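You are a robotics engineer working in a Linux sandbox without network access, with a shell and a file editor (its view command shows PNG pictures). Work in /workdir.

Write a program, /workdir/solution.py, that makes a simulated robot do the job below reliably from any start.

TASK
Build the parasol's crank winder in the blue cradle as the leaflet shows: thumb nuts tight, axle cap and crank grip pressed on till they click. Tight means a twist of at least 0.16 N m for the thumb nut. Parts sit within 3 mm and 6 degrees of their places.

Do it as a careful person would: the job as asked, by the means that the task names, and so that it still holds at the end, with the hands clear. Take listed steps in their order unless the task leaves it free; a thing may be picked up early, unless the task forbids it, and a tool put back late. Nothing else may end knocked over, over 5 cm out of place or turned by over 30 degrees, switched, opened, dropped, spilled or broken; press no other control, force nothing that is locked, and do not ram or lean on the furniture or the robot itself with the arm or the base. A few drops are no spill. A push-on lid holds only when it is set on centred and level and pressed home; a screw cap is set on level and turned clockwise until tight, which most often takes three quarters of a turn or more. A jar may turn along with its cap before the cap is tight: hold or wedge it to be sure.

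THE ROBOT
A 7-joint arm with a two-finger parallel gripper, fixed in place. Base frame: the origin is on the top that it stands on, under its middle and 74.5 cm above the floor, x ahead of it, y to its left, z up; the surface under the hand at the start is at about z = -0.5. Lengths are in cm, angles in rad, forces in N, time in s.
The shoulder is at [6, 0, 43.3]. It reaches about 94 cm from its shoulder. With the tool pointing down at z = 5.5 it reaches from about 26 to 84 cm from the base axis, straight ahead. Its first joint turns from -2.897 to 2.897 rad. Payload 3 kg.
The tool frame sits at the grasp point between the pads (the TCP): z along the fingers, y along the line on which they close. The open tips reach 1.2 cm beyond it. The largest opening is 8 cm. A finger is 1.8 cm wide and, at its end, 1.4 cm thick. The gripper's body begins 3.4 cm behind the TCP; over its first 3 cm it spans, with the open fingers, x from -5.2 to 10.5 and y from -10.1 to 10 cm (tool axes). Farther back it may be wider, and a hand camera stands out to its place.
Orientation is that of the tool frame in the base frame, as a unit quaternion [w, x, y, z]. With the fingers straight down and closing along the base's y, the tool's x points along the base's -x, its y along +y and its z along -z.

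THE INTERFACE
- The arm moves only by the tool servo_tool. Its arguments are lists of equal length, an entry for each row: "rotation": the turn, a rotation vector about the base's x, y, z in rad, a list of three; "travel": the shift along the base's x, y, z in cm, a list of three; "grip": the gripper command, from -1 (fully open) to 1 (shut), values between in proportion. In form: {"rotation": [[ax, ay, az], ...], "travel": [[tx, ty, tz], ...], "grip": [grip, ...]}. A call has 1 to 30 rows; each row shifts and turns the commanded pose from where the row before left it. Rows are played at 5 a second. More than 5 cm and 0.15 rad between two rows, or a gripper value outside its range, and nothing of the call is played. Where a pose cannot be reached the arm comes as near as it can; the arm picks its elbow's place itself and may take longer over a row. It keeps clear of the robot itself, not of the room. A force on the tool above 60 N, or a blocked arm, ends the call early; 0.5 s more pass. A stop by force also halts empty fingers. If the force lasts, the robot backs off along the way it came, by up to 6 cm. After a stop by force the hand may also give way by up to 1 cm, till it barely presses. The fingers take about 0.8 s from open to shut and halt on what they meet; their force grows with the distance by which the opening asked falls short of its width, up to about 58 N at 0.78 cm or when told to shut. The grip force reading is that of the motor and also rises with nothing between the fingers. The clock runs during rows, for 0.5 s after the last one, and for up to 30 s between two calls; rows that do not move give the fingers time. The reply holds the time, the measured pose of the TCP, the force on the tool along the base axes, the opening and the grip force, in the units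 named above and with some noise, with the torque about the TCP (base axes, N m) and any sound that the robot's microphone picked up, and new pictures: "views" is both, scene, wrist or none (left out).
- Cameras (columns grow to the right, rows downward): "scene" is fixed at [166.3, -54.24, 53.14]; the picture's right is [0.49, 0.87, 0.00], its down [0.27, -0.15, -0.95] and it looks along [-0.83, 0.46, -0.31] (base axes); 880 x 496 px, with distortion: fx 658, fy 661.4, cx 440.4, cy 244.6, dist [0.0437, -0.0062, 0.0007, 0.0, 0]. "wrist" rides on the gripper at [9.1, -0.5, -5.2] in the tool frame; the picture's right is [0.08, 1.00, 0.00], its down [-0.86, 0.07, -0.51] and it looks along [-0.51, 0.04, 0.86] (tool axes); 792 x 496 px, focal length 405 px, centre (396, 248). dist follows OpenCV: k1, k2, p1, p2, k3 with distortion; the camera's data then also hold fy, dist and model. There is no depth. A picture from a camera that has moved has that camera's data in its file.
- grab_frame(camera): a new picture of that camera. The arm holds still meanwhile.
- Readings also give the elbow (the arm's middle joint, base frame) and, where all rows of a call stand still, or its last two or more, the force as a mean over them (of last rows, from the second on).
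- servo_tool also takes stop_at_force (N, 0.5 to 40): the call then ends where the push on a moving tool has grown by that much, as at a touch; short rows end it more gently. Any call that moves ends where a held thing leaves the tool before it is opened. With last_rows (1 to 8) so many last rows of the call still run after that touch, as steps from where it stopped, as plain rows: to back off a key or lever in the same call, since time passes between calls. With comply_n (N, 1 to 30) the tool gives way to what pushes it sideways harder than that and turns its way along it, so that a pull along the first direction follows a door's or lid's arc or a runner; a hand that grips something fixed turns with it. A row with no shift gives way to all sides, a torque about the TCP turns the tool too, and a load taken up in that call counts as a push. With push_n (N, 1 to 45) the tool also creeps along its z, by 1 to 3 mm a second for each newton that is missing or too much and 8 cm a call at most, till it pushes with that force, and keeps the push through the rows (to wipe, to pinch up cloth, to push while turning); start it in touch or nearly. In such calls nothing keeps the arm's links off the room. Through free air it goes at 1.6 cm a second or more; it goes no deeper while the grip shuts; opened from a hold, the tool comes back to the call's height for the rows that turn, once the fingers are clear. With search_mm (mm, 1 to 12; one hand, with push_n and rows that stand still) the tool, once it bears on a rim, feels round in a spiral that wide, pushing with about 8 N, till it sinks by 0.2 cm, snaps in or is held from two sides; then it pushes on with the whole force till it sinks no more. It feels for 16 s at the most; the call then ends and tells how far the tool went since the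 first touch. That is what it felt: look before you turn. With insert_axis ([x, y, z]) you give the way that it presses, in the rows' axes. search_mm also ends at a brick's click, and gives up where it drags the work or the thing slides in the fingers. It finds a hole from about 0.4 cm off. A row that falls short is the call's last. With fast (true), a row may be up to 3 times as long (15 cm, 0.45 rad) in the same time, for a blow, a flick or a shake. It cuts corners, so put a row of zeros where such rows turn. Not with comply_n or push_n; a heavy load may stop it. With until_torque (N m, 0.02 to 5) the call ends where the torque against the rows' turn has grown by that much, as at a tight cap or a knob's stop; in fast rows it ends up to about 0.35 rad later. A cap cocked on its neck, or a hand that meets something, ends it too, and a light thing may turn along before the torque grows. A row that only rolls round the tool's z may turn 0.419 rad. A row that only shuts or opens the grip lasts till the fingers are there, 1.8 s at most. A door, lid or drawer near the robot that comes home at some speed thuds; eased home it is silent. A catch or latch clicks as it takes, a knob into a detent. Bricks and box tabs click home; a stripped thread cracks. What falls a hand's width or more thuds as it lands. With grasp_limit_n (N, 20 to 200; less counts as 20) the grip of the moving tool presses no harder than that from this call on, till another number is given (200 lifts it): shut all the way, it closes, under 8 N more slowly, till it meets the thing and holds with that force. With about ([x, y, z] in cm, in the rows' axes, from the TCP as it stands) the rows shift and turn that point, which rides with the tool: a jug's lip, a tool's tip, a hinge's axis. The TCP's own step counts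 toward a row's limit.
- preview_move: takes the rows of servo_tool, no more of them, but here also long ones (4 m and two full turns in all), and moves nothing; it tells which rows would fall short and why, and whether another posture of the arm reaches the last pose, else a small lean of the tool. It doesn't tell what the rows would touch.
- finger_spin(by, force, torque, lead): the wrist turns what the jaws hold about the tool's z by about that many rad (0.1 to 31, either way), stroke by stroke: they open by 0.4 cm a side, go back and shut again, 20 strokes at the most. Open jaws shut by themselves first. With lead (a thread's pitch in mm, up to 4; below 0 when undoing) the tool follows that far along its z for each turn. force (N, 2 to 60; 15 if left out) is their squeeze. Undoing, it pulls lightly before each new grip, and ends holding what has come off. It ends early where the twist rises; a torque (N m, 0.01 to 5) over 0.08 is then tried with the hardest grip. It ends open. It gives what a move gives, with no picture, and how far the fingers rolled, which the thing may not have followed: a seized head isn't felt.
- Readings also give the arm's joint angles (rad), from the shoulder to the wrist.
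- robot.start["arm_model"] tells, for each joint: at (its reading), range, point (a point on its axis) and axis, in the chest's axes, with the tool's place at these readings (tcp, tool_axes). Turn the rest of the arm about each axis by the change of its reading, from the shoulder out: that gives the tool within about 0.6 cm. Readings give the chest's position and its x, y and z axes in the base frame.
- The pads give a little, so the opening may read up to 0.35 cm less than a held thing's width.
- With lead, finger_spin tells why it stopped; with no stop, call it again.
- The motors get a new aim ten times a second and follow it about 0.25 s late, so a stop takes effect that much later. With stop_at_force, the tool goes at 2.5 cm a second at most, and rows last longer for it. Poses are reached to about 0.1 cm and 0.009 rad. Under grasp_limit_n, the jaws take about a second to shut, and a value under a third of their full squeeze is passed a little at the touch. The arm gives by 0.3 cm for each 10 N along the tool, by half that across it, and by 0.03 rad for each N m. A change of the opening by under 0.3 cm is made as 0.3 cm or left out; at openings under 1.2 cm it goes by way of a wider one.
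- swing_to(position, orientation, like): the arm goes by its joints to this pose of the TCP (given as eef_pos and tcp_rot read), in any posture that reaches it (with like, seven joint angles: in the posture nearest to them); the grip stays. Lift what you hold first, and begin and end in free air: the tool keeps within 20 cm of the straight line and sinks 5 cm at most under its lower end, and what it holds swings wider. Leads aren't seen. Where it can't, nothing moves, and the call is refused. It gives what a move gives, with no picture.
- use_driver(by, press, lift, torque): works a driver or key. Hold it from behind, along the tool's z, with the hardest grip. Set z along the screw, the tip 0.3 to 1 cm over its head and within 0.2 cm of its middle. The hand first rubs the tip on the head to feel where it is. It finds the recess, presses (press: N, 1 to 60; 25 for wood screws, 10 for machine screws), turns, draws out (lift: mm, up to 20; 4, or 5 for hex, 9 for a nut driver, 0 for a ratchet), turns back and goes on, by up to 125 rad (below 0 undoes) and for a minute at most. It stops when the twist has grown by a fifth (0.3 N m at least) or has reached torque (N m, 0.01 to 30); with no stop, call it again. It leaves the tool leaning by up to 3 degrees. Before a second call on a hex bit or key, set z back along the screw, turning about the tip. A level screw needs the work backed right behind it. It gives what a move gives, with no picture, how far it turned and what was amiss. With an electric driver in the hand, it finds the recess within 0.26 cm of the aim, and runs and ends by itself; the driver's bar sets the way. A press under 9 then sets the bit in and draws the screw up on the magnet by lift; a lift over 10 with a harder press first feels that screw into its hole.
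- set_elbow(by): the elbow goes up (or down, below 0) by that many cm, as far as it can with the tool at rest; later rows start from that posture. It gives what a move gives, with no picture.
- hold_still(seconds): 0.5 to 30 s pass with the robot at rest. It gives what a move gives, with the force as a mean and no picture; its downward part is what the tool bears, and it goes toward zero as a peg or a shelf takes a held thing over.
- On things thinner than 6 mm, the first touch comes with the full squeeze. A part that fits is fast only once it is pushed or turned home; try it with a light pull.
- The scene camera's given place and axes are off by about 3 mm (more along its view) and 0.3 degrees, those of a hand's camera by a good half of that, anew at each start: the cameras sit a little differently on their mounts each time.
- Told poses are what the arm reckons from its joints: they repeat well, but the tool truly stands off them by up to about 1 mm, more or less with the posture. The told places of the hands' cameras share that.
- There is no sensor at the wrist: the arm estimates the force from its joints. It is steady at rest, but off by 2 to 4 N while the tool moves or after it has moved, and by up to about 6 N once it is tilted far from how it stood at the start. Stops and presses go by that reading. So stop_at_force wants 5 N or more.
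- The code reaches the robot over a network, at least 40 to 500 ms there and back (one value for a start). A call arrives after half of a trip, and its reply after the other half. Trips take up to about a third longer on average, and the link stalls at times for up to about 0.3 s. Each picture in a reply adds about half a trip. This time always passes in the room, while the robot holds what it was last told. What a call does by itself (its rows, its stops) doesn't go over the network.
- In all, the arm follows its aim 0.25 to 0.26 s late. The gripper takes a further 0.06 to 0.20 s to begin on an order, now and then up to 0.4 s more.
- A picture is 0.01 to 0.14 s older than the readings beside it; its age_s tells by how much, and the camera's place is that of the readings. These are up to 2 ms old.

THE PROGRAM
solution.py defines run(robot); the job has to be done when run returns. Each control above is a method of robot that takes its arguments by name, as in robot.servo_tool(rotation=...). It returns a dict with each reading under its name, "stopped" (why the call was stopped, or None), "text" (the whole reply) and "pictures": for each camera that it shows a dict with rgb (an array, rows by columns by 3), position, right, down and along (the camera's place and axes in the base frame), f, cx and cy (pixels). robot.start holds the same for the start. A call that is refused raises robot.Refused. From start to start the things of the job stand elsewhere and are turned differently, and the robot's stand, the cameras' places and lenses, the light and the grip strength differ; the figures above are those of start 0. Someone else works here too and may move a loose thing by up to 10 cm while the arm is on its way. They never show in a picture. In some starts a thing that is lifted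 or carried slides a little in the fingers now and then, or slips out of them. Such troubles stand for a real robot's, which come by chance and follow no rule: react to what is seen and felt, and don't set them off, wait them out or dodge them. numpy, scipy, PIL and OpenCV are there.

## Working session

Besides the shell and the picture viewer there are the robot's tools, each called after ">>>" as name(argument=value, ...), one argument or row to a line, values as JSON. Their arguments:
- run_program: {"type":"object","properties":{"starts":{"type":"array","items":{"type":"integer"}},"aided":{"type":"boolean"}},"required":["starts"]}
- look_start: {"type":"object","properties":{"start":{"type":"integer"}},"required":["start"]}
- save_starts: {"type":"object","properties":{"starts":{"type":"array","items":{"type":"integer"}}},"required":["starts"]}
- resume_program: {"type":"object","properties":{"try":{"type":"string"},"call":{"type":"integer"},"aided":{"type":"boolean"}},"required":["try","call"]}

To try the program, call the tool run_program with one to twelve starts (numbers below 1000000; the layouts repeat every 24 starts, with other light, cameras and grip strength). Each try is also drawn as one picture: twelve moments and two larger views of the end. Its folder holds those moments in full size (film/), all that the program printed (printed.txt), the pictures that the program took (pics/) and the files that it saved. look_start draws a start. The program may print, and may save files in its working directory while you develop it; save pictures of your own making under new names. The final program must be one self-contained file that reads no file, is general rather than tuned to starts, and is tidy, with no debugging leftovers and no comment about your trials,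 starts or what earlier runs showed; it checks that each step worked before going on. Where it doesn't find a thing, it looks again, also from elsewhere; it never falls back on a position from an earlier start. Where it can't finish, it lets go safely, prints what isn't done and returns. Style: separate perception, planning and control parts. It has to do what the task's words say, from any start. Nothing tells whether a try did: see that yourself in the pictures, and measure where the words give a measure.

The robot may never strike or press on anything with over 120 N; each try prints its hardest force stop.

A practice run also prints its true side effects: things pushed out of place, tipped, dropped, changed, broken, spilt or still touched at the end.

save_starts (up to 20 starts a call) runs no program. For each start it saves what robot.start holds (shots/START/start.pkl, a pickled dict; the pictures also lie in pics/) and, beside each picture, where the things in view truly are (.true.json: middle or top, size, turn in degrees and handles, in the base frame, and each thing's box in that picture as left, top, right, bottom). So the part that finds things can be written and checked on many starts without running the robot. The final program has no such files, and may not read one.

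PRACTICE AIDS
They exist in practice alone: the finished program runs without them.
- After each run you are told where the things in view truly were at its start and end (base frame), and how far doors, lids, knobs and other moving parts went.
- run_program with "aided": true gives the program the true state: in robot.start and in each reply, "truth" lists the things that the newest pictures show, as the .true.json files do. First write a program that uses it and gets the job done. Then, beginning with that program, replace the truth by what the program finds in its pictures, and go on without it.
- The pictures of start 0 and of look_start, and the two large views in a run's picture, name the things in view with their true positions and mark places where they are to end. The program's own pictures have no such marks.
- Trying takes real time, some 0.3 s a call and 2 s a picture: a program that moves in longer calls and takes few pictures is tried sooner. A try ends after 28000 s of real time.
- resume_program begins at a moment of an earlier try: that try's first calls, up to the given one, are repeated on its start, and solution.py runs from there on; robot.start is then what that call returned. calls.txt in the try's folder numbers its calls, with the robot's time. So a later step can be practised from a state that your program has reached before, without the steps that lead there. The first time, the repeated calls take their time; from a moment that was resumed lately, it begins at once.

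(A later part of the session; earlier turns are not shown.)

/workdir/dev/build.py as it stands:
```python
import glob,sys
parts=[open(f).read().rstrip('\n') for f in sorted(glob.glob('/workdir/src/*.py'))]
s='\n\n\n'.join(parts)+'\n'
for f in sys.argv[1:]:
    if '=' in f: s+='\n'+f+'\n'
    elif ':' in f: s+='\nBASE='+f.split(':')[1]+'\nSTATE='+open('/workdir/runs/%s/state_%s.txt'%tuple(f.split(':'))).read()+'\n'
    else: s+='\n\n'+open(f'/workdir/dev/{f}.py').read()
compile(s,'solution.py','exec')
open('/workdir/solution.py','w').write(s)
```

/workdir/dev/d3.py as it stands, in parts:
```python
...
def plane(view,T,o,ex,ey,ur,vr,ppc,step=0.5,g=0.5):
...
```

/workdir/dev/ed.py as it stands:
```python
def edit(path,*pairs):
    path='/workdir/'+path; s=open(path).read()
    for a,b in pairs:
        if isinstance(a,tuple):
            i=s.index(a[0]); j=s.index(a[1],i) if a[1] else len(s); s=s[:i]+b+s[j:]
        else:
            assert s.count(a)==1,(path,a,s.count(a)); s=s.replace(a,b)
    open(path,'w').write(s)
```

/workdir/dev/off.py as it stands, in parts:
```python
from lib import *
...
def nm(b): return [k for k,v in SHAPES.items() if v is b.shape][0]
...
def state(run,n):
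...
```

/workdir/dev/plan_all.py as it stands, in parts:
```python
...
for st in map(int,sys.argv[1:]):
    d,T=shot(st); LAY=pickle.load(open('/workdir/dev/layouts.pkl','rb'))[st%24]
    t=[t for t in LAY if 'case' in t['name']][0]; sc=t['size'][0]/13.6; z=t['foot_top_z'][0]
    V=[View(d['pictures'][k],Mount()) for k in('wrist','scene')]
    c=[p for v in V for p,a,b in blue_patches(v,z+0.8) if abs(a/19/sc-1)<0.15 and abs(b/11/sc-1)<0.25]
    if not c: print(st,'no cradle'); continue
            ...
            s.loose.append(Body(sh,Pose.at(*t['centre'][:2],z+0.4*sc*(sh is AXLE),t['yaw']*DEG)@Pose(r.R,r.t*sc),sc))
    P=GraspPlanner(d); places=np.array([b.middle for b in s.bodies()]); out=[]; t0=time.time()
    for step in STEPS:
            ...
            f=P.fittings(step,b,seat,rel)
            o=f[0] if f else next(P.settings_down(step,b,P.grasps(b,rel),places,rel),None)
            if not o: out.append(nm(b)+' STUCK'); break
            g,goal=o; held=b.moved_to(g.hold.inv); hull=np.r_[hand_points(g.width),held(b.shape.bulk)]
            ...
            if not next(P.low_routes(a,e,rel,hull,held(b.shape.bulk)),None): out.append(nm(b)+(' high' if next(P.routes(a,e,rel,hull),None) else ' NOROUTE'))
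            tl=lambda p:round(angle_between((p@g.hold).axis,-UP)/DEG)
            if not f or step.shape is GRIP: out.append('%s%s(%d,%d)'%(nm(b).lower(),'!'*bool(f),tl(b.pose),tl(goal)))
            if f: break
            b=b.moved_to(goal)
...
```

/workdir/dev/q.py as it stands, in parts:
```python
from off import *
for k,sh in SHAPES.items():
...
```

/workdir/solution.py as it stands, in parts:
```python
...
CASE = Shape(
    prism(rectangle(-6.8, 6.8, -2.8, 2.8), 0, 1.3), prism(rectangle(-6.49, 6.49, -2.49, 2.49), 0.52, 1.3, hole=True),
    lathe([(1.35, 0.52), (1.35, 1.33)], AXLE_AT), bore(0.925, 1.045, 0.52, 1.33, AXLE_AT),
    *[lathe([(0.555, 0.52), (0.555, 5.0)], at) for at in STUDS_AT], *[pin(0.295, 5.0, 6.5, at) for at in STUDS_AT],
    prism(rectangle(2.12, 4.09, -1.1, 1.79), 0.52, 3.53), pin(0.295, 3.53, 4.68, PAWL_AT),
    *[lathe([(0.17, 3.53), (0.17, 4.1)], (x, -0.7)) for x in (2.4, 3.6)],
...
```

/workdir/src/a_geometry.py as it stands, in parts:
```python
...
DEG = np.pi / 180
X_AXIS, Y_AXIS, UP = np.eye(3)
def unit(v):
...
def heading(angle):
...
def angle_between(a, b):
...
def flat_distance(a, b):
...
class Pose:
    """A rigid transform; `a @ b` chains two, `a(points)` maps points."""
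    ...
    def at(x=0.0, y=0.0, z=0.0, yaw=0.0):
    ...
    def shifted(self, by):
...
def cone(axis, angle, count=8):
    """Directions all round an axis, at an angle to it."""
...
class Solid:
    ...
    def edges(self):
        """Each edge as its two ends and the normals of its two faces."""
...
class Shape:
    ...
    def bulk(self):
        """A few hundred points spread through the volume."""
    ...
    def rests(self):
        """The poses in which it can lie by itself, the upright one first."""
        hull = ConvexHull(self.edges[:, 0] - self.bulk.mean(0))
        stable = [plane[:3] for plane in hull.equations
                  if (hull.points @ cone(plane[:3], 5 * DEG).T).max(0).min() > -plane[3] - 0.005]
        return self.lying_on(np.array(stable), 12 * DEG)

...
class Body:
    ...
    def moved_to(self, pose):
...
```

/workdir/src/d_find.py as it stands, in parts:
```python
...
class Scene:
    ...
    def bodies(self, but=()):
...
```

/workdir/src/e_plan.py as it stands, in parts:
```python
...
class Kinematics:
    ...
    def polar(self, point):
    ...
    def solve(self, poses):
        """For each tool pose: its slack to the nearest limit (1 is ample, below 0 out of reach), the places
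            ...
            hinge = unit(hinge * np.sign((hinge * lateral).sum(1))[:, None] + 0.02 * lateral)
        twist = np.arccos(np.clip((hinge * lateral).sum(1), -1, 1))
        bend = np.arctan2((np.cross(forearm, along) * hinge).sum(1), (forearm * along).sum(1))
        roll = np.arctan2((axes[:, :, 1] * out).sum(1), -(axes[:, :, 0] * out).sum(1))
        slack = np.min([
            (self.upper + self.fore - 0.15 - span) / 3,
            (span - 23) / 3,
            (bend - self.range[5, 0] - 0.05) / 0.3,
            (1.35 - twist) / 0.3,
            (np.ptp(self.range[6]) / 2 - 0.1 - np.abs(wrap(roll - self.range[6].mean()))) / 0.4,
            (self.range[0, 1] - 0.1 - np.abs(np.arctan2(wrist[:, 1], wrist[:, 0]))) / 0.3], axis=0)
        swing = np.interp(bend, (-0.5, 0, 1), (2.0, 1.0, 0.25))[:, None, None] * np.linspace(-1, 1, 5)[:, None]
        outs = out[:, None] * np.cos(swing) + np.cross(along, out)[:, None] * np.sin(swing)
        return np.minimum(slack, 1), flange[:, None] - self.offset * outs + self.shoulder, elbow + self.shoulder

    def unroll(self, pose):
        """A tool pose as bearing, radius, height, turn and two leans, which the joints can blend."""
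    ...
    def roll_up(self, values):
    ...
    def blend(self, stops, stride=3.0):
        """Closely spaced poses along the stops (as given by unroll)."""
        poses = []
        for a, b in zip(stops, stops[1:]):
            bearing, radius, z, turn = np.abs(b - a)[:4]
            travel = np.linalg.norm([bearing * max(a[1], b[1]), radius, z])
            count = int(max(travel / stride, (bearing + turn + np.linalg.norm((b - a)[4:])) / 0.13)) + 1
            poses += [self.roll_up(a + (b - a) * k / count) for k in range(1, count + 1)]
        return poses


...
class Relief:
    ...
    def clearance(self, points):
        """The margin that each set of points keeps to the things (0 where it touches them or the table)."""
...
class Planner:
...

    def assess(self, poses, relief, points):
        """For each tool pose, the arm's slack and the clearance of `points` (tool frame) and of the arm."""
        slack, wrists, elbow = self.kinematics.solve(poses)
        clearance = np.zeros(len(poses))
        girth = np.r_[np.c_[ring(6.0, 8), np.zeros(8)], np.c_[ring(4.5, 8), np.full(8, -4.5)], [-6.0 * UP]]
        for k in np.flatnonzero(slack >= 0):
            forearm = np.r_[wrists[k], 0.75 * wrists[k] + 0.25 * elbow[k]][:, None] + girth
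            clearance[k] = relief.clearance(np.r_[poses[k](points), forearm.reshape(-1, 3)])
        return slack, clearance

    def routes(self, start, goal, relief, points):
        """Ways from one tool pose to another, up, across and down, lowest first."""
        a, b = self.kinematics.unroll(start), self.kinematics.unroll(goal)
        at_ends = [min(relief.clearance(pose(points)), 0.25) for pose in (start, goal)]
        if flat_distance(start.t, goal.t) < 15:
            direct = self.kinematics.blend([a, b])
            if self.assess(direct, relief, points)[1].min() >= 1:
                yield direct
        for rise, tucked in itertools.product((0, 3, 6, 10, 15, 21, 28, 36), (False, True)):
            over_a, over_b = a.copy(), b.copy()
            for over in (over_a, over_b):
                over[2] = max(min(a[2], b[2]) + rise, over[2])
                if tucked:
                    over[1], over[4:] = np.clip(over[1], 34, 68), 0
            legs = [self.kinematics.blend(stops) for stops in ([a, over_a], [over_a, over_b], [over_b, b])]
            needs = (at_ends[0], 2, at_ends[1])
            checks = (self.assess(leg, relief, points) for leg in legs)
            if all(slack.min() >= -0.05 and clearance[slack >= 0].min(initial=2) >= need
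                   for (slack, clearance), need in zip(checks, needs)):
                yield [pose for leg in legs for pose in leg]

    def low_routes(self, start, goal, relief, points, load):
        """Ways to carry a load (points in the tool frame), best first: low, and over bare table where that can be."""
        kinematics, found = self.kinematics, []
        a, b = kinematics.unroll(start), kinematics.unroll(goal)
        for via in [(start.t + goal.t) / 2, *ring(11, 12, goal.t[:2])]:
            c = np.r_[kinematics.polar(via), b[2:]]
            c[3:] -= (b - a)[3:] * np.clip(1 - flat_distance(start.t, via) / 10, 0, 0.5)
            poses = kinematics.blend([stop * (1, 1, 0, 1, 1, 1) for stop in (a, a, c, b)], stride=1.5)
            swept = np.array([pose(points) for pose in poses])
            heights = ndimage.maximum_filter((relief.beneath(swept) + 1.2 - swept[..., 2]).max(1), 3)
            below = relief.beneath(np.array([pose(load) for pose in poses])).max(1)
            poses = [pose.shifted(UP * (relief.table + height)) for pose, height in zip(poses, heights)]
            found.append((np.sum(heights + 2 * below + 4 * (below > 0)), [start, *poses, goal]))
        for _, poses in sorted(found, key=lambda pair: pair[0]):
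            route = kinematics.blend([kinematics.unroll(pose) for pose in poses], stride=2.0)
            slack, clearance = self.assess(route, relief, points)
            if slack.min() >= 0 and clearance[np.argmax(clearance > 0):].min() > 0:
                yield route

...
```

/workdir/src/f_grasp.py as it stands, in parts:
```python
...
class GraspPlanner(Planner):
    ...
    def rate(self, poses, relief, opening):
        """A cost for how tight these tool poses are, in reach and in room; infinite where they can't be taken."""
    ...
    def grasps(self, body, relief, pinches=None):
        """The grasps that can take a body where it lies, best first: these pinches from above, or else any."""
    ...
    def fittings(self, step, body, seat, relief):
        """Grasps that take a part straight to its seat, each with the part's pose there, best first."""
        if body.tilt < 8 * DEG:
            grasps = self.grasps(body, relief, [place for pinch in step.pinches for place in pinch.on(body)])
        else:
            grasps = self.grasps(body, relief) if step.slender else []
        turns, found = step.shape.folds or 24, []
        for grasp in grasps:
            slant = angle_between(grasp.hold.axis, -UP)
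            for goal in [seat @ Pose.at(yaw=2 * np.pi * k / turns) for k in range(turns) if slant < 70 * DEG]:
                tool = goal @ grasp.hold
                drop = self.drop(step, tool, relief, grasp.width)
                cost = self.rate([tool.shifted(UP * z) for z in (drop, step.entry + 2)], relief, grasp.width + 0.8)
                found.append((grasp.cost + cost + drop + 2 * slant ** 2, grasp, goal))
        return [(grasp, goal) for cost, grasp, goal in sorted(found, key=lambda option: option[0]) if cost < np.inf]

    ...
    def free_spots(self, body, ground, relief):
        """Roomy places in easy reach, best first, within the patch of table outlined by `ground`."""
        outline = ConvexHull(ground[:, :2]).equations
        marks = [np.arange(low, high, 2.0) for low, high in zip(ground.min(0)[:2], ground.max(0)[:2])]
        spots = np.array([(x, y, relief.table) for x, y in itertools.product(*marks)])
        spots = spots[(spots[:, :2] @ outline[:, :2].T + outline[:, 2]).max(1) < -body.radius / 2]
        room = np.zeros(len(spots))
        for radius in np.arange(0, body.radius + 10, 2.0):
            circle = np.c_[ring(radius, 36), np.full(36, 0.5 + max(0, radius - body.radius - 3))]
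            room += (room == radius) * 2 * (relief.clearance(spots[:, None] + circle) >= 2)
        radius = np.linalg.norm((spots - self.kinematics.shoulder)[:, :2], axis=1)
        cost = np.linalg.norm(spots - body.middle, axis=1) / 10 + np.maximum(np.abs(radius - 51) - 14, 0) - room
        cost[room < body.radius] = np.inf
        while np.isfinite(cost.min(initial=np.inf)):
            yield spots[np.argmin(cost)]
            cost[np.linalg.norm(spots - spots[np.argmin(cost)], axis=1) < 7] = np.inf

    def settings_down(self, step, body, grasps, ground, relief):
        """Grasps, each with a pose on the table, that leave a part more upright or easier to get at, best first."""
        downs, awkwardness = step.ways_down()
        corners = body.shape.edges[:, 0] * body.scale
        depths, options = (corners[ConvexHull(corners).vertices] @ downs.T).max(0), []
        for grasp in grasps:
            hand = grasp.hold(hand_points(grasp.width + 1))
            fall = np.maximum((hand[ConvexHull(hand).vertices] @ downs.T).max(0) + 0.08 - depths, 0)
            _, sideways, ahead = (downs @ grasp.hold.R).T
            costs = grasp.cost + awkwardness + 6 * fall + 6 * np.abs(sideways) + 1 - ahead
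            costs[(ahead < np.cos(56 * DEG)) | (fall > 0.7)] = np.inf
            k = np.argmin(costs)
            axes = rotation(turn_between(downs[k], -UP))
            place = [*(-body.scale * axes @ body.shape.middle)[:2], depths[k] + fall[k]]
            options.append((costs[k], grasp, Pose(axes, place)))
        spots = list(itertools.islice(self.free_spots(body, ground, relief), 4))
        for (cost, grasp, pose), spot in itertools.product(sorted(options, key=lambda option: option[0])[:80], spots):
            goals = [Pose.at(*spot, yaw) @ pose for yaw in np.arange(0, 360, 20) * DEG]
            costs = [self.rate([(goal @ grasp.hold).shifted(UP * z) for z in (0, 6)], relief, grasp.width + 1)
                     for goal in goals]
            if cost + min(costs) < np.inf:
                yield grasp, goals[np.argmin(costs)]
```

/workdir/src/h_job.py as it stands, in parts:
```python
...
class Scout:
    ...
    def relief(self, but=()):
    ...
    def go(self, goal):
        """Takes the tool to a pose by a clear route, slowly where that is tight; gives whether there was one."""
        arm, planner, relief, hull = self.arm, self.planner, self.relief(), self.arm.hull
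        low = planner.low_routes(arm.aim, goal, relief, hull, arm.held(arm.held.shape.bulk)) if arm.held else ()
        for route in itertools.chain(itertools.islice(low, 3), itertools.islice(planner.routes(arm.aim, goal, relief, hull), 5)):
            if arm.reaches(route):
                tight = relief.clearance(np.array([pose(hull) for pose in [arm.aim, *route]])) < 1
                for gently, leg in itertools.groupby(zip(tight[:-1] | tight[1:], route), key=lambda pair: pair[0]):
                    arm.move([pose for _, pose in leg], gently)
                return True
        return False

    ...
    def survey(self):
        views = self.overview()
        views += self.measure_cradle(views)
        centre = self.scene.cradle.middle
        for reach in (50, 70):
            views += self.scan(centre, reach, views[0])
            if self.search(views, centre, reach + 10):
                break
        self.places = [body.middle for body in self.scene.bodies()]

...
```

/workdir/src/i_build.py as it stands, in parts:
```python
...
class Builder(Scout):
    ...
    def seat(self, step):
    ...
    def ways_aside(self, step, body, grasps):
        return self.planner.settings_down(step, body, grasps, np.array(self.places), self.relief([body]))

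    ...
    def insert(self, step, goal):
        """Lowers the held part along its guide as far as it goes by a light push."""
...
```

```bash
cd /workdir && python3 - <<'E'
import sys; sys.path.insert(0,'/workdir/dev')
from ed import edit
edit('src/f_grasp.py',("if slant < 70 * DEG","if slant < 57 * DEG"),
('''relief, grasp.width + 1)
                     for goal in goals]''','''relief, grasp.width + 1)
                     + 3 * goal.axis @ heading(self.kinematics.polar(spot)[0]) for goal in goals]'''))
edit('dev/plan_all.py',("out.append(nm(b)+' STUCK')","out.append(nm(b)+' STUCK g%d s%d'%(len(P.grasps(b,rel)),len(list(P.free_spots(b,places,rel)))))"),
("            tl=lambda","            if out and 'NOROUTE' in out[-1]: print(P.kinematics.unroll(a),P.kinematics.unroll(e),P.assess([a.shifted(UP*k) for k in (0,2,5,10)]+[e.shifted(UP*k) for k in (0,3)],rel,hull)); out.append('')\n            tl=lambda"))
from off import *
print([(-r.R[2]).round(2).tolist() for r in CASE.rests])
E
python3 dev/plan_all.py 0 8 12 22 10 > /tmp/a.txt 2>&1 & python3 dev/plan_all.py 1 5 13 17 19 23 2>&1 | tail -n +2; wait; tail -n +2 /tmp/a.txt
```

```text
[[-0.0, -0.0, -1.0], [-0.0, -0.71, -0.71], [0.0, 0.71, -0.71], [-0.0, -1.0, -0.0], [0.0, 1.0, -0.0], [-1.0, -0.0, -0.0], [1.0, -0.0, -0.0], [-0.92, -0.25, 0.3], [-0.92, 0.25, 0.3], [0.92, 0.25, 0.3], [0.92, -0.25, 0.3], [0.0, 0.91, 0.42], [-0.0, -0.89, 0.45], [-0.0, -0.0, 1.0]]
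1 1.07 r44 [ -7. -22.] 22s CASE STUCK g150 s0 bush(14,14) HOOD STUCK g845 s0 grip(14,14) GRIP high grip!(28,55)
5 1.08 r46 [ -0. -19.] 26s CASE STUCK g463 s0 NUT high nut(21,21) grip(7,7) grip(0,0) grip(0,0) GRIP LOOP
[ 0.568 76.87   1.943  6.945  0.376 -0.482] [ 0.471 48.745 15.294  5.164  0.864  0.094] (array([0.914, 0.925, 0.969, 1.   , 1.   , 1.   ]), array([1., 2., 2., 2., 1., 2.]))
13 1.07 r44 [  3. -20.] 8s CAP high cap(21,21) GRIP NOROUTE  grip!(35,50)
[ 0.173 19.892  1.337  5.621  0.225  0.289] [ 0.965 62.376  2.537  4.009  0.28  -0.237] (array([ 1.   , -0.767, -0.453, -0.31 ,  1.   ,  1.   ]), array([2., 0., 0., 0., 2., 2.]))
17 0.95 r43 [ -4. -16.] 15s pawl(0,0) nut(14,14) BUSH NOROUTE  bush(21,21) CRANK high crank(14,14) grip!(28,56)
19 0.94 r44 [ -6. -19.] 26s CASE STUCK g806 s0 spool(0,0) hood(0,0) bush(14,14) grip(14,14) GRIP high grip!(28,56)
23 1.00 r44 [  1. -17.] 20s CASE STUCK g154 s0 grip(0,0) grip(0,0) grip(0,0) GRIP LOOP
0 1.00 r53 [ -2. -21.] 28s CASE STUCK g614 s0 nut(35,35) crank(0,0) grip(7,7) grip(0,0) grip(0,0) GRIP LOOP
[ 0.679 80.08   1.243  6.782  0.292 -0.536] [ 0.519 47.195 14.113  4.842  0.836  0.109] (array([0.665, 0.834, 0.806, 0.65 , 1.   , 1.   ]), array([2., 2., 2., 2., 1., 2.]))
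8 1.00 r52 [  8. -21.] 23s bush(21,21) pawl(21,21) bush(14,14) crank(14,14) cap(35,35) GRIP NOROUTE  grip!(35,48)
[-0.806 42.604  0.546  1.025  0.418 -0.254] [-0.455 52.998 14.683  5.513  0.87   0.461] (array([ 0.019,  0.052,  0.1  , -0.553,  1.   ,  1.   ]), array([2., 2., 2., 0., 1., 2.]))
12 1.08 r48 [ -2. -18.] 25s CASE STUCK g208 s0 pawl(0,0) HOOD STUCK g471 s0 crank(14,14) grip(7,7) GRIP NOROUTE  grip!(28,56)
[-0.643 55.768  1.046  6.777  0.232 -0.43 ] [-0.394 56.439 13.712  5.023  0.984 -0.003] (array([0.26 , 0.31 , 0.397, 0.558, 1.   , 1.   ]), array([2., 2., 2., 2., 1., 2.]))
22 0.97 r52 [  2. -20.] 14s case(21,21) bush(14,14) nut(14,14) GRIP NOROUTE  grip!(28,56)
10 0.99 r56 [ -9. -21.] 23s CASE STUCK g166 s0 pawl(0,0) grip(7,7) grip(0,0) grip(0,0) GRIP LOOP
```

```bash
cd /workdir && python3 - <<'E'
import sys; sys.path.insert(0,'/workdir/dev')
from off import *
w=CASE.bulk.mean(0); P=CASE.edges[:,0]-w; d=unit([0,1,-1]); print(w,(P@d).max(),(P@cone(d,5*DEG).T).max(0))
E
```

```text
[0.69  0.036 1.144] 2.6995569138749413 [3.141 2.803 2.849 3.252 3.333 3.036 2.99  3.222]
```

```bash
cd /workdir && python3 - <<'E'
import sys; sys.path.insert(0,'/workdir/dev')
from ed import edit
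edit('src/a_geometry.py',("cone(plane[:3], 5 * DEG).T","cone(plane[:3], 5 * DEG, 180).T"))
edit('src/e_plan.py',("            (1.35 - twist) / 0.3,","            np.maximum((1.35 - twist) / 0.3, 0.5 - np.abs(bend)),"),
(("            over_a, over_b = a.copy(), b.copy()","            needs = "),'''            ups = []
            for end in (a, b):
                over = np.r_[end[:2], max(min(a[2], b[2]) + rise, end[2]), end[3:]]
                ups.append([end, np.r_[end[:2], min(over[2], end[2] + 4), end[3:]], over])
                if tucked:
                    over[1], over[4:] = np.clip(over[1], 34, 68), 0
                    over[3] = np.clip(over[3], self.kinematics.mid_turn - 2.5, self.kinematics.mid_turn + 2.5)
            legs = [self.kinematics.blend(stops) for stops in (ups[0], [ups[0][-1], ups[1][-1]], ups[1][::-1])]
'''),
("slack.min() >= -0.05 and clearance","slack.min() >= -0.05 and clearance"),
("            poses += [self.roll_up(a + (b - a) * k / count) for k in range(1, count + 1)]\n","            if not poses or np.abs(b - a).max() > 1e-3:\n                poses += [self.roll_up(a + (b - a) * k / count) for k in range(1, count + 1)]\n"))
edit('src/f_grasp.py',("cost[room < body.radius] = np.inf","cost[room < body.radius / 2] = np.inf"),
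("self.free_spots(body, ground, relief), 4))","self.free_spots(body, ground, relief), 6))"),
(("        for (cost, grasp, pose), spot in itertools.product",None),'''        second_best = []
        for cost, grasp, pose in sorted(options, key=lambda option: option[0])[:80]:
            for goal in self.placings(body.moved_to(pose), grasp, spots, relief) if cost < np.inf else ():
                if self.fittings(step, body.moved_to(goal), seat, relief):
                    yield grasp, goal
                else:
                    second_best.append((grasp, goal))
            if len(second_best) > 10:
                break
        yield from second_best

    def placings(self, body, grasp, spots, relief):
        """For each spot where there is room, the handiest way to turn a held part there."""
        for spot in spots:
            goals = [Pose.at(*spot, yaw) @ body.pose for yaw in np.arange(0, 360, 20) * DEG]
            goals = [goal for goal in goals if relief.clearance(body.moved_to(goal)(body.shape.bulk) + 0.2 * UP) >= 1]
            costs = [self.rate([(goal @ grasp.hold).shifted(UP * z) for z in (0, 6)], relief, grasp.width + 1)
                     + 3 * goal.axis @ heading(self.kinematics.polar(spot)[0]) for goal in goals]
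            if min(costs, default=np.inf) < np.inf:
                yield goals[np.argmin(costs)]
'''),("def settings_down(self, step, body, grasps, ground, relief)","def settings_down(self, step, body, seat, grasps, ground, relief)"))
edit('src/i_build.py',("settings_down(step, body, grasps,","settings_down(step, body, self.seat(step), grasps,"))
edit('src/h_job.py',("self.places = [body.middle for body in self.scene.bodies()]","self.places = [np.zeros(3), *[body.middle for body in self.scene.bodies()]]"))
edit('dev/plan_all.py',("settings_down(step,b,","settings_down(step,b,seat,"),("[b.middle for b in s.bodies()]","[b.middle for b in s.bodies()]+[(0,0,0)]"),
("            tl=lambda","            if k==2 and not f: print(b.pose.axis,P.kinematics.polar(b.middle),sorted({round(angle_between(q.hold.axis,-UP)/DEG) for q in P.grasps(b,rel)}))\n            tl=lambda"),
("if abs(a/19/sc-1)<0.15 and abs(b/11/sc-1)<0.25]","if abs(a/19/sc-1)<0.25 and abs(b/11/sc-1)<0.45]"))
E
python3 dev/plan_all.py $(seq 0 2 23) > /tmp/a.txt 2>&1 & python3 dev/plan_all.py $(seq 1 2 23) 2>&1 | tail -n +2; wait; cat /tmp/a.txt
```

```text
1 1.07 r44 [ -7. -22.] 21s case(21,21) bush(14,14) hood(0,0) grip(14,14) GRIP high grip!(28,55)
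3 1.00 r52 [ -5. -16.] 23s BUSH STUCK g0 s31 spool(14,14) hood(21,21) grip(14,14) grip!(28,56)
[ 0.056 20.129  0.837  5.651  0.217  0.296] [-0.746 38.23   2.037  5.197  0.324  0.171] (array([ 1.   ,  1.   , -0.514, -0.124,  1.   ,  1.   ]), array([2., 2., 0., 0., 2., 2.]))
5 1.08 r46 [ -0. -19.] 20s case(14,14) NUT NOROUTE  nut(21,21) grip(7,7) GRIP high grip!(28,55)
7 1.07 r43 [ -1. -19.] 16s RATCHET high ratchet(14,14) hood(7,7) nut(14,14) grip!(42,41)
[-0.788 -0.605  0.117] (np.float64(0.647537564670554), np.float64(40.13432695336998)) [69, 70, 73, 76, 77, 80, 83, 84, 85, 86, 87, 90, 94, 97, 101, 104, 107, 110, 111, 117, 118, 124, 125, 130, 132]
9 0.97 r52 [ -3. -21.] 61s bush(35,35) hood(21,21) grip(0,0) grip(0,0) grip(0,0) GRIP LOOP
[-0.608 24.38   1.014  5.809  0.112  0.217] [-0.307 37.783  2.214  5.805  0.112  0.217] (array([1.   , 1.   , 1.   , 0.331, 1.   , 1.   ]), array([2., 2., 2., 2., 2., 2.]))
11 0.93 r52 [ -3. -21.] 24s BUSH NOROUTE  bush(14,14) spool(14,14) pawl(7,7) grip(7,7) grip!(28,56)
[ 0.667 17.708  1.237  5.895  0.139  0.339] [ 0.148 38.895  2.437  5.611  0.228  0.287] (array([ 1.   ,  1.   , -0.923, -0.955,  1.   ,  1.   ]), array([0.5, 0.5, 0. , 0. , 2. , 2. ]))
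[ 0.568 76.87   1.943  6.945  0.376 -0.482] [ 0.471 48.745 15.294  5.164  0.864  0.094] (array([0.914, 0.925, 0.969, 1.   , 1.   , 1.   ]), array([1., 2., 2., 2., 1., 2.]))
13 1.07 r44 [  3. -20.] 8s CAP NOROUTE  cap(21,21) GRIP NOROUTE  grip!(35,50)
[0. 0. 1.] (np.float64(0.5337713987689415), np.float64(37.14741444569191)) [0, 7, 14, 21, 28, 35, 42, 49]
[0. 0. 1.] (np.float64(0.4132438004587601), np.float64(37.10323975072797)) [0, 7, 14, 21, 28, 35, 42, 49]
[0. 0. 1.] (np.float64(0.5075981046705142), np.float64(38.882520494432974)) [0, 7, 14, 21, 28, 35, 42, 49]
[0. 0. 1.] (np.float64(0.5075981046705142), np.float64(38.882520494432974)) [0, 7, 14, 21, 28, 35, 42, 49]
[0. 0. 1.] (np.float64(0.41324380045876), np.float64(37.10323975072797)) [0, 7, 14, 21, 28, 35, 42, 49]
[0. 0. 1.] (np.float64(0.5433575820577395), np.float64(32.68777141378715)) [0, 7, 14, 21, 28, 35, 42, 49]
[0. 0. 1.] (np.float64(0.4132438004587601), np.float64(37.10323975072797)) [0, 7, 14, 21, 28, 35, 42, 49]
[0. 0. 1.] (np.float64(0.4896529122600872), np.float64(65.70000304413996)) [0, 7, 14, 21, 28, 35, 42, 49]
[0. 0. 1.] (np.float64(0.21903968893200468), np.float64(40.958642555631656)) [0, 7, 14, 21, 28, 35, 42, 49]
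[0. 0. 1.] (np.float64(0.17090272688513375), np.float64(40.57105372060233)) [0, 7, 14, 21, 28, 35, 42, 49]
[0. 0. 1.] (np.float64(0.5788551891710302), np.float64(38.20380085802982)) [0, 7, 14, 21, 28, 35, 42, 49]
[ 0.18  57.329  1.846  6.671  0.185 -0.452] [ 0.735 70.716 14.873  5.02   0.984 -0.006] (array([0.326, 0.381, 0.48 , 0.672, 1.   , 1.   ]), array([1. , 2. , 2. , 2. , 0. , 0.5]))
15 1.00 r67 [16.  6.] 290s case(0,0) case(0,0) case(0,0) CASE LOOP bush(14,14) bush(0,0) bush(0,0) BUSH LOOP AXLE STUCK g0 s21 spool(0,0) spool(0,0) spool(0,0) SPOOL LOOP ratchet(0,0) ratchet(0,0) ratchet(0,0) RATCHET LOOP PAWL high pawl(14,14) pawl(0,0) pawl(0,0) PAWL LOOP hood(0,0) hood(0,0) hood(0,0) HOOD LOOP nut(0,0) nut(0,0) nut(0,0) NUT LOOP nut(21,21) nut(0,0) nut(0,0) NUT LOOP bush(0,0) bush(0,0) bush(0,0) BUSH LOOP crank(0,0) crank(0,0) crank(0,0) CRANK LOOP cap(0,0) cap(0,0) cap(0,0) CAP LOOP grip(0,0) GRIP NOROUTE  grip!(28,56)
[ 0.173 19.892  1.337  5.621  0.225  0.289] [ 1.296 36.89   2.537  6.47  -0.068  0.36 ] (array([ 1.   , -0.767, -0.453, -0.31 ,  0.945,  0.903]), array([2., 0., 0., 0., 2., 2.]))
17 0.95 r43 [ -4. -16.] 15s pawl(0,0) nut(14,14) BUSH NOROUTE  bush(21,21) CRANK high crank(14,14) grip!(28,56)
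19 0.94 r44 [ -6. -19.] 26s case(0,0) spool(0,0) hood(0,0) bush(14,14) grip(14,14) GRIP high grip!(28,55)
21 1.03 r46 [  4. -22.] 11s pawl(7,7) crank(21,21) grip!(28,55)
23 1.00 r44 [  1. -17.] 15s case(14,14) grip(0,0) GRIP high grip!(28,55)
{'CASE': 8, 'HOOD': 6, 'BLOCK': 4, 'BUSH': 5, 'CAP': 4, 'PAWL': 7, 'SPOOL': 9, 'GRIP': 4, 'NUT': 2, 'RATCHET': 4, 'CRANK': 6, 'AXLE': 3}
[-0.788 -0.605  0.117] (np.float64(0.5825761319584128), np.float64(38.333121448689774)) [73, 76, 77, 80, 83, 84, 85, 86, 87, 90, 94, 97, 101, 104, 110, 111, 117, 118, 124, 125, 130, 132]
0 1.00 r53 [ -2. -21.] 67s case(28,28) nut(35,35) crank(0,0) grip(7,7) grip(0,0) grip(0,0) GRIP LOOP
2 1.01 r48 [ -6. -21.] 11s pawl(0,0) hood(14,14) grip!(28,55)
[ 0.18  60.017  1.246  6.671  0.185 -0.452] [ 0.447 51.928 14.454  5.641  0.804  0.568] (array([0.517, 0.565, 0.648, 0.61 , 1.   , 1.   ]), array([2., 2., 2., 2., 1., 2.]))
4 1.07 r47 [  1. -22.] 16s ratchet(21,21) crank(14,14) grip(14,14) GRIP NOROUTE  grip!(28,56)
6 1.01 r50 [ -2. -21.] 15s hood(21,21) crank(7,7) CAP high cap(21,21) grip!(28,55)
[ 0.202 17.956  1.137  5.715  0.197  0.309] [ 0.805 39.239  2.337  5.915  0.132  0.342] (array([ 1.   ,  1.   ,  1.   , -0.725,  1.   ,  1.   ]), array([2., 2., 2., 0., 1., 2.]))
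[ 0.679 80.08   1.243  6.782  0.292 -0.536] [ 0.519 47.195 14.113  4.842  0.836  0.109] (array([0.665, 0.834, 0.806, 0.65 , 1.   , 1.   ]), array([2., 2., 2., 2., 1., 2.]))
8 1.00 r52 [  8. -21.] 23s bush(21,21) PAWL NOROUTE  pawl(21,21) bush(14,14) crank(14,14) cap(35,35) GRIP NOROUTE  grip!(35,48)
[-0.534 -0.838  0.117] (np.float64(0.9381053169870862), np.float64(37.188172851055754)) [73, 76, 77, 80, 83, 84, 85, 86, 87, 90, 94, 97, 101, 104, 107, 110, 111, 117, 118, 124, 125, 130, 132]
10 0.99 r56 [ -9. -21.] 62s case(28,28) pawl(0,0) grip(7,7) grip(0,0) grip(0,0) GRIP LOOP
[-0.689 63.601  0.746  6.579  0.143 -0.467] [-0.46  52.957 14.567  4.827  0.959  0.11 ] (array([0.751, 0.793, 0.871, 0.272, 1.   , 1.   ]), array([1., 2., 2., 2., 1., 2.]))
12 1.08 r48 [ -2. -18.] 27s case(21,21) pawl(0,0) hood(14,14) crank(14,14) grip(7,7) GRIP NOROUTE  grip!(28,55)
14 1.06 r52 [ -7. -22.] 23s spool(14,14) hood(7,7) crank(28,28) grip(0,0) GRIP high grip!(28,56)
16 0.93 r50 [ -2. -20.] 18s spool(7,7) hood(14,14) grip(21,21) GRIP high grip!(28,55)
18 1.07 r48 [ -0. -17.] 15s bush(14,14) cap(14,14) grip!(35,48)
20 1.07 r48 [ -0. -21.] 25s hood(35,35) nut(14,14) crank(0,0) grip(7,7) GRIP high grip!(28,55)
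[-0.643 55.768  1.046  6.777  0.232 -0.43 ] [-0.394 56.439 13.712  5.023  0.984 -0.003] (array([0.26 , 0.31 , 0.397, 0.558, 1.   , 1.   ]), array([2., 2., 2., 2., 1., 2.]))
22 0.97 r52 [  2. -20.] 16s case(21,21) BUSH high bush(14,14) nut(14,14) GRIP NOROUTE  grip!(28,56)
```

```bash
cd /workdir && python3 - <<'E'
import sys; sys.path.insert(0,'/workdir/dev')
from ed import edit
edit('src/e_plan.py',("def assess(self, poses, relief, points):","def assess(self, poses, relief, points, least_slack=0.0):"),("np.flatnonzero(slack >= 0):","np.flatnonzero(slack >= least_slack):"),
(("    def routes(self","    def low_routes"),'''    def routes(self, start, goal, relief, points):
        """Ways from one tool pose to another, up, across and down: lowest first, and last those that strain the joints."""
        kinematics, strained = self.kinematics, []
        a, b = kinematics.unroll(start), kinematics.unroll(goal)
        at_ends = [min(relief.clearance(pose(points)), 0.125) for pose in (start, goal)]
        if flat_distance(start.t, goal.t) < 15:
            direct = kinematics.blend([a, b])
            if self.assess(direct, relief, points)[1].min() >= 1 and relief.clearance(start(points)) >= 1:
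                yield direct
        for rise, tucked in itertools.product((0, 3, 6, 10, 15, 21, 28, 36), (False, True)):
            climbs = []
            for end in (a, b):
                over = np.r_[end[:2], max(min(a[2], b[2]) + rise, end[2]), end[3:]]
                climbs.append([end, np.r_[end[:2], min(over[2], end[2] + 4), end[3:]], over])
                if tucked:
                    over[1], over[4:] = np.clip(over[1], 34, 68), 0
                    over[3] = np.clip(over[3], kinematics.mid_turn - 2, kinematics.mid_turn + 2)
            legs = [kinematics.blend(stops) for stops in (climbs[0], [climbs[0][-1], climbs[1][-1]], climbs[1][::-1])]
            if all(self.assess(leg, relief, points, -np.inf)[1].min() >= need
                   for leg, need in zip(legs, (at_ends[0], 2, at_ends[1]))):
                route = [pose for leg in legs for pose in leg]
                slack = kinematics.solve(route)[0].min()
                if slack > -0.05:
                    yield route
                else:
                    strained.append((rise / 20 - slack, route))
        yield from (route for _, route in sorted(strained, key=lambda pair: pair[0]))

'''),
('''            slack, clearance = self.assess(route, relief, points)
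            if slack.min() >= 0 and clearance[np.argmax(clearance > 0):].min() > 0:''','''            clearance = self.assess(route, relief, points, least_slack=-1)[1]
            if clearance[np.argmax(clearance > 0):].min() > 0:'''))
edit('src/h_job.py',("goal, relief, hull), 5))","goal, relief, hull), 10))"))
edit('src/f_grasp.py',("2 * slant ** 2","4 * slant ** 2"),("np.maximum(np.abs(radius - 51) - 14, 0) - room","np.abs(radius - np.clip(radius, 56 if body.tilt > 0.2 else 38, 66)) - room"))
edit('dev/plan_all.py',("if abs(a/19/sc-1)<0.25 and abs(b/11/sc-1)<0.45]","if abs(a/19/sc-1)<0.15 and abs(b/11/sc-1)<0.25]"))
E
python3 dev/plan_all.py 0 4 8 10 12 22 > /tmp/a.txt 2>&1 & python3 dev/plan_all.py 5 9 11 13 17 2>&1 | tail -n +2; wait; tail -n +2 /tmp/a.txt; python3 dev/build.py dbg rec
```

```text
5 1.08 r46 [ -0. -19.] 17s case(14,14) nut(21,21) grip(7,7) grip!(28,55)
9 0.97 r52 [ -3. -21.] 17s bush(35,35) hood(21,21) grip(0,0) grip!(28,56)
11 0.93 r52 [ -3. -21.] 21s bush(14,14) spool(14,14) pawl(7,7) grip(7,7) grip!(28,56)
13 1.07 r44 [  3. -20.] 8s cap(21,21) grip!(35,50)
17 0.95 r43 [ -4. -16.] 15s pawl(0,0) nut(14,14) bush(21,21) CRANK high crank(14,14) grip!(28,56)
0 1.00 r53 [ -2. -21.] 21s case(28,28) nut(35,35) crank(0,0) grip(7,7) grip!(28,55)
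4 1.07 r47 [  1. -22.] 16s ratchet(21,21) crank(14,14) grip(14,14) grip!(28,56)
8 1.00 r52 [  8. -21.] 22s bush(21,21) pawl(21,21) bush(14,14) crank(14,14) cap(35,35) grip!(35,48)
10 0.99 r56 [ -9. -21.] 16s case(28,28) pawl(0,0) grip(7,7) grip!(28,55)
12 1.08 r48 [ -2. -18.] 21s case(21,21) pawl(0,0) hood(14,14) crank(14,14) grip(7,7) grip!(28,55)
22 0.97 r52 [  2. -20.] 13s case(21,21) bush(14,14) nut(14,14) grip!(28,56)
```

```bash
cd /workdir && sed 's/^            if f: break/            if f and step.shape is GRIP:\n                G=P.grasps(b,rel); D={}\n                for q in G: D.setdefault(round(angle_between(q.hold.axis,-UP)\/DEG),(round(q.cost,2),round(q.width,2),q.hold([0,0,.33]).round(2).tolist(),P.kinematics.unroll(b.pose@q.hold)[[1,3,4,5]].round(2).tolist()))\n                print({k:v for k,v in D.items() if k<64},sorted({round(angle_between(q.hold.axis,-UP)\/DEG) for q,_ in f}))\n            if f: break/' dev/plan_all.py > dev/q.py; python3 dev/q.py 0 2>&1 | tail -n +2 | sed 's/np.float..//g'
```

```text
{62: ((0.82), (2.4), [0.02, -0.07, 2.49], [67.18, 3.08, -0.02, -0.37]), 63: ((0.84), (2.49), [-0.03, -0.17, 2.54], [67.14, 5.96, -0.12, -0.35]), 55: ((1.04), (2.4), [0.03, -0.09, 2.49], [67.14, 3.08, -0.03, -0.49]), 56: ((1.49), (2.46), [-0.01, -0.23, 3.04], [66.61, 6.49, 0.1, -0.48]), 48: ((2.5), (2.4), [0.03, -0.11, 2.49], [67.11, 6.22, -0.04, -0.61]), 50: ((3.0), (2.46), [0.07, -0.65, 3.0], [66.67, 6.49, 0.12, -0.6])} [48, 50, 55, 56]
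0 1.00 r53 [ -2. -21.] 19s case(28,28) nut(35,35) crank(0,0) grip(7,7) grip!(28,55)
```

```bash
cd /workdir && ls && ls src dev && wc -l src/*.py && cat dev/build.py && cat dev/dbg.py && cat dev/lg
```

```text
dev
pics
runs
shots
solution.py
src
start0
view
dev:
base0.py
build.py
c1.py
c2.py
c3.py
c4.py
c5.py
c6.py
calib.pkl
crops.py
d1.py
d2.py
d3.py
d4.py
d5.py
d6.py
d7.py
dbg.py
dims.py
e1.py
e2.py
e3.py
e4.py
e5.py
e6.py
e7.py
e8.py
e9.py
ed.py
job0.py
layouts.pkl
lg
lib.py
mont.py
mounts.pkl
off.py
params.py
plan_all.py
q.py
rec.py
rect.py
src_old
stats.py
survey0.py
t1.py
t_near.py

src:
a_geometry.py
b_parts.py
c_fit.py
d_find.py
e_plan.py
f_grasp.py
g_control.py
h_job.py
i_build.py
  279 src/a_geometry.py
  105 src/b_parts.py
  283 src/c_fit.py
  225 src/d_find.py
  265 src/e_plan.py
  207 src/f_grasp.py
  126 src/g_control.py
  188 src/h_job.py
  250 src/i_build.py
 1928 total
import glob,sys
parts=[open(f).read().rstrip('\n') for f in sorted(glob.glob('/workdir/src/*.py'))]
s='\n\n\n'.join(parts)+'\n'
for f in sys.argv[1:]:
    if '=' in f: s+='\n'+f+'\n'
    elif ':' in f: s+='\nBASE='+f.split(':')[1]+'\nSTATE='+open('/workdir/runs/%s/state_%s.txt'%tuple(f.split(':'))).read()+'\n'
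    else: s+='\n\n'+open(f'/workdir/dev/{f}.py').read()
compile(s,'solution.py','exec')
open('/workdir/solution.py','w').write(s)
def _f(x): return '%.2f'%x if isinstance(x,(float,np.floating)) else ' '.join(map(_f,x)) if isinstance(x,tuple) else str(x)
def note(*a): print('[%d p%d]'%(REC.n,REC.np),*map(_f,a))
def pp(p): return '%s r%s'%(p.t.round(2),(rotation_vector(p.R)/DEG).round(1))
SHAPES=dict(CASE=CASE,HOOD=HOOD,BLOCK=BLOCK,BUSH=BUSH,CAP=CAP,PAWL=PAWL,SPOOL=SPOOL,GRIP=GRIP,NUT=NUT,RATCHET=RATCHET,CRANK=CRANK,AXLE=AXLE,CRADLE=CRADLE,LEAFLET=LEAFLET)
def nm(s): return [k for k,v in SHAPES.items() if v is s][0]
def dump(job):
    e=lambda b:(nm(b.shape),rotation_vector(b.pose.R).tolist(),b.pose.t.tolist(),float(b.scale)); s=job.scene; a=job.arm
    st=dict(cradle=e(s.cradle),leaflet=e(s.leaflet),loose=[e(b) for b in s.loose],built=[e(b) for b in s.built],held=a.held and e(a.held),width=float(a.width),mount=(rotation_vector(a.mount.error.R).tolist(),a.mount.error.t.tolist()),aim=(rotation_vector(a.aim.R).tolist(),a.aim.t.tolist()),places=np.array(job.places).tolist(),last=None if job.last_seen is None else job.last_seen.tolist())
    n=len(REC.calls)-1+globals().get('BASE',0); open('state_%d.txt'%n,'w').write(repr(st)); return 'STATE %d'%n
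if 'STATE' in globals():
    def _restore(job,st=STATE):
        d=lambda e:Body(SHAPES[e[0]],Pose(rotation(e[1]),e[2]),e[3]); s=job.scene; a=job.arm
        s.cradle,s.leaflet,s.loose,s.built=d(st['cradle']),d(st['leaflet']),[d(e) for e in st['loose']],[d(e) for e in st['built']]
        a.held=st['held'] and d(st['held']); a.width=st['width']; a.mount.error=Pose(rotation(st['mount'][0]),st['mount'][1]); a.aim=Pose(rotation(st['aim'][0]),st['aim'][1])
        job.places=list(np.array(st['places'])); job.last_seen=st['last'] and np.array(st['last'])
    Builder.survey=_restore
#!/bin/bash
# show log of the newest (or given) run
d=${1:-$(ls /workdir/runs | sort | tail -1)}
sed 's/  */ /g;s/\[ /[/g;s/ \]/]/g;s/\([^0-9]\)0\./\1./g' /workdir/runs/$d/log.txt | cut -c1-180
```

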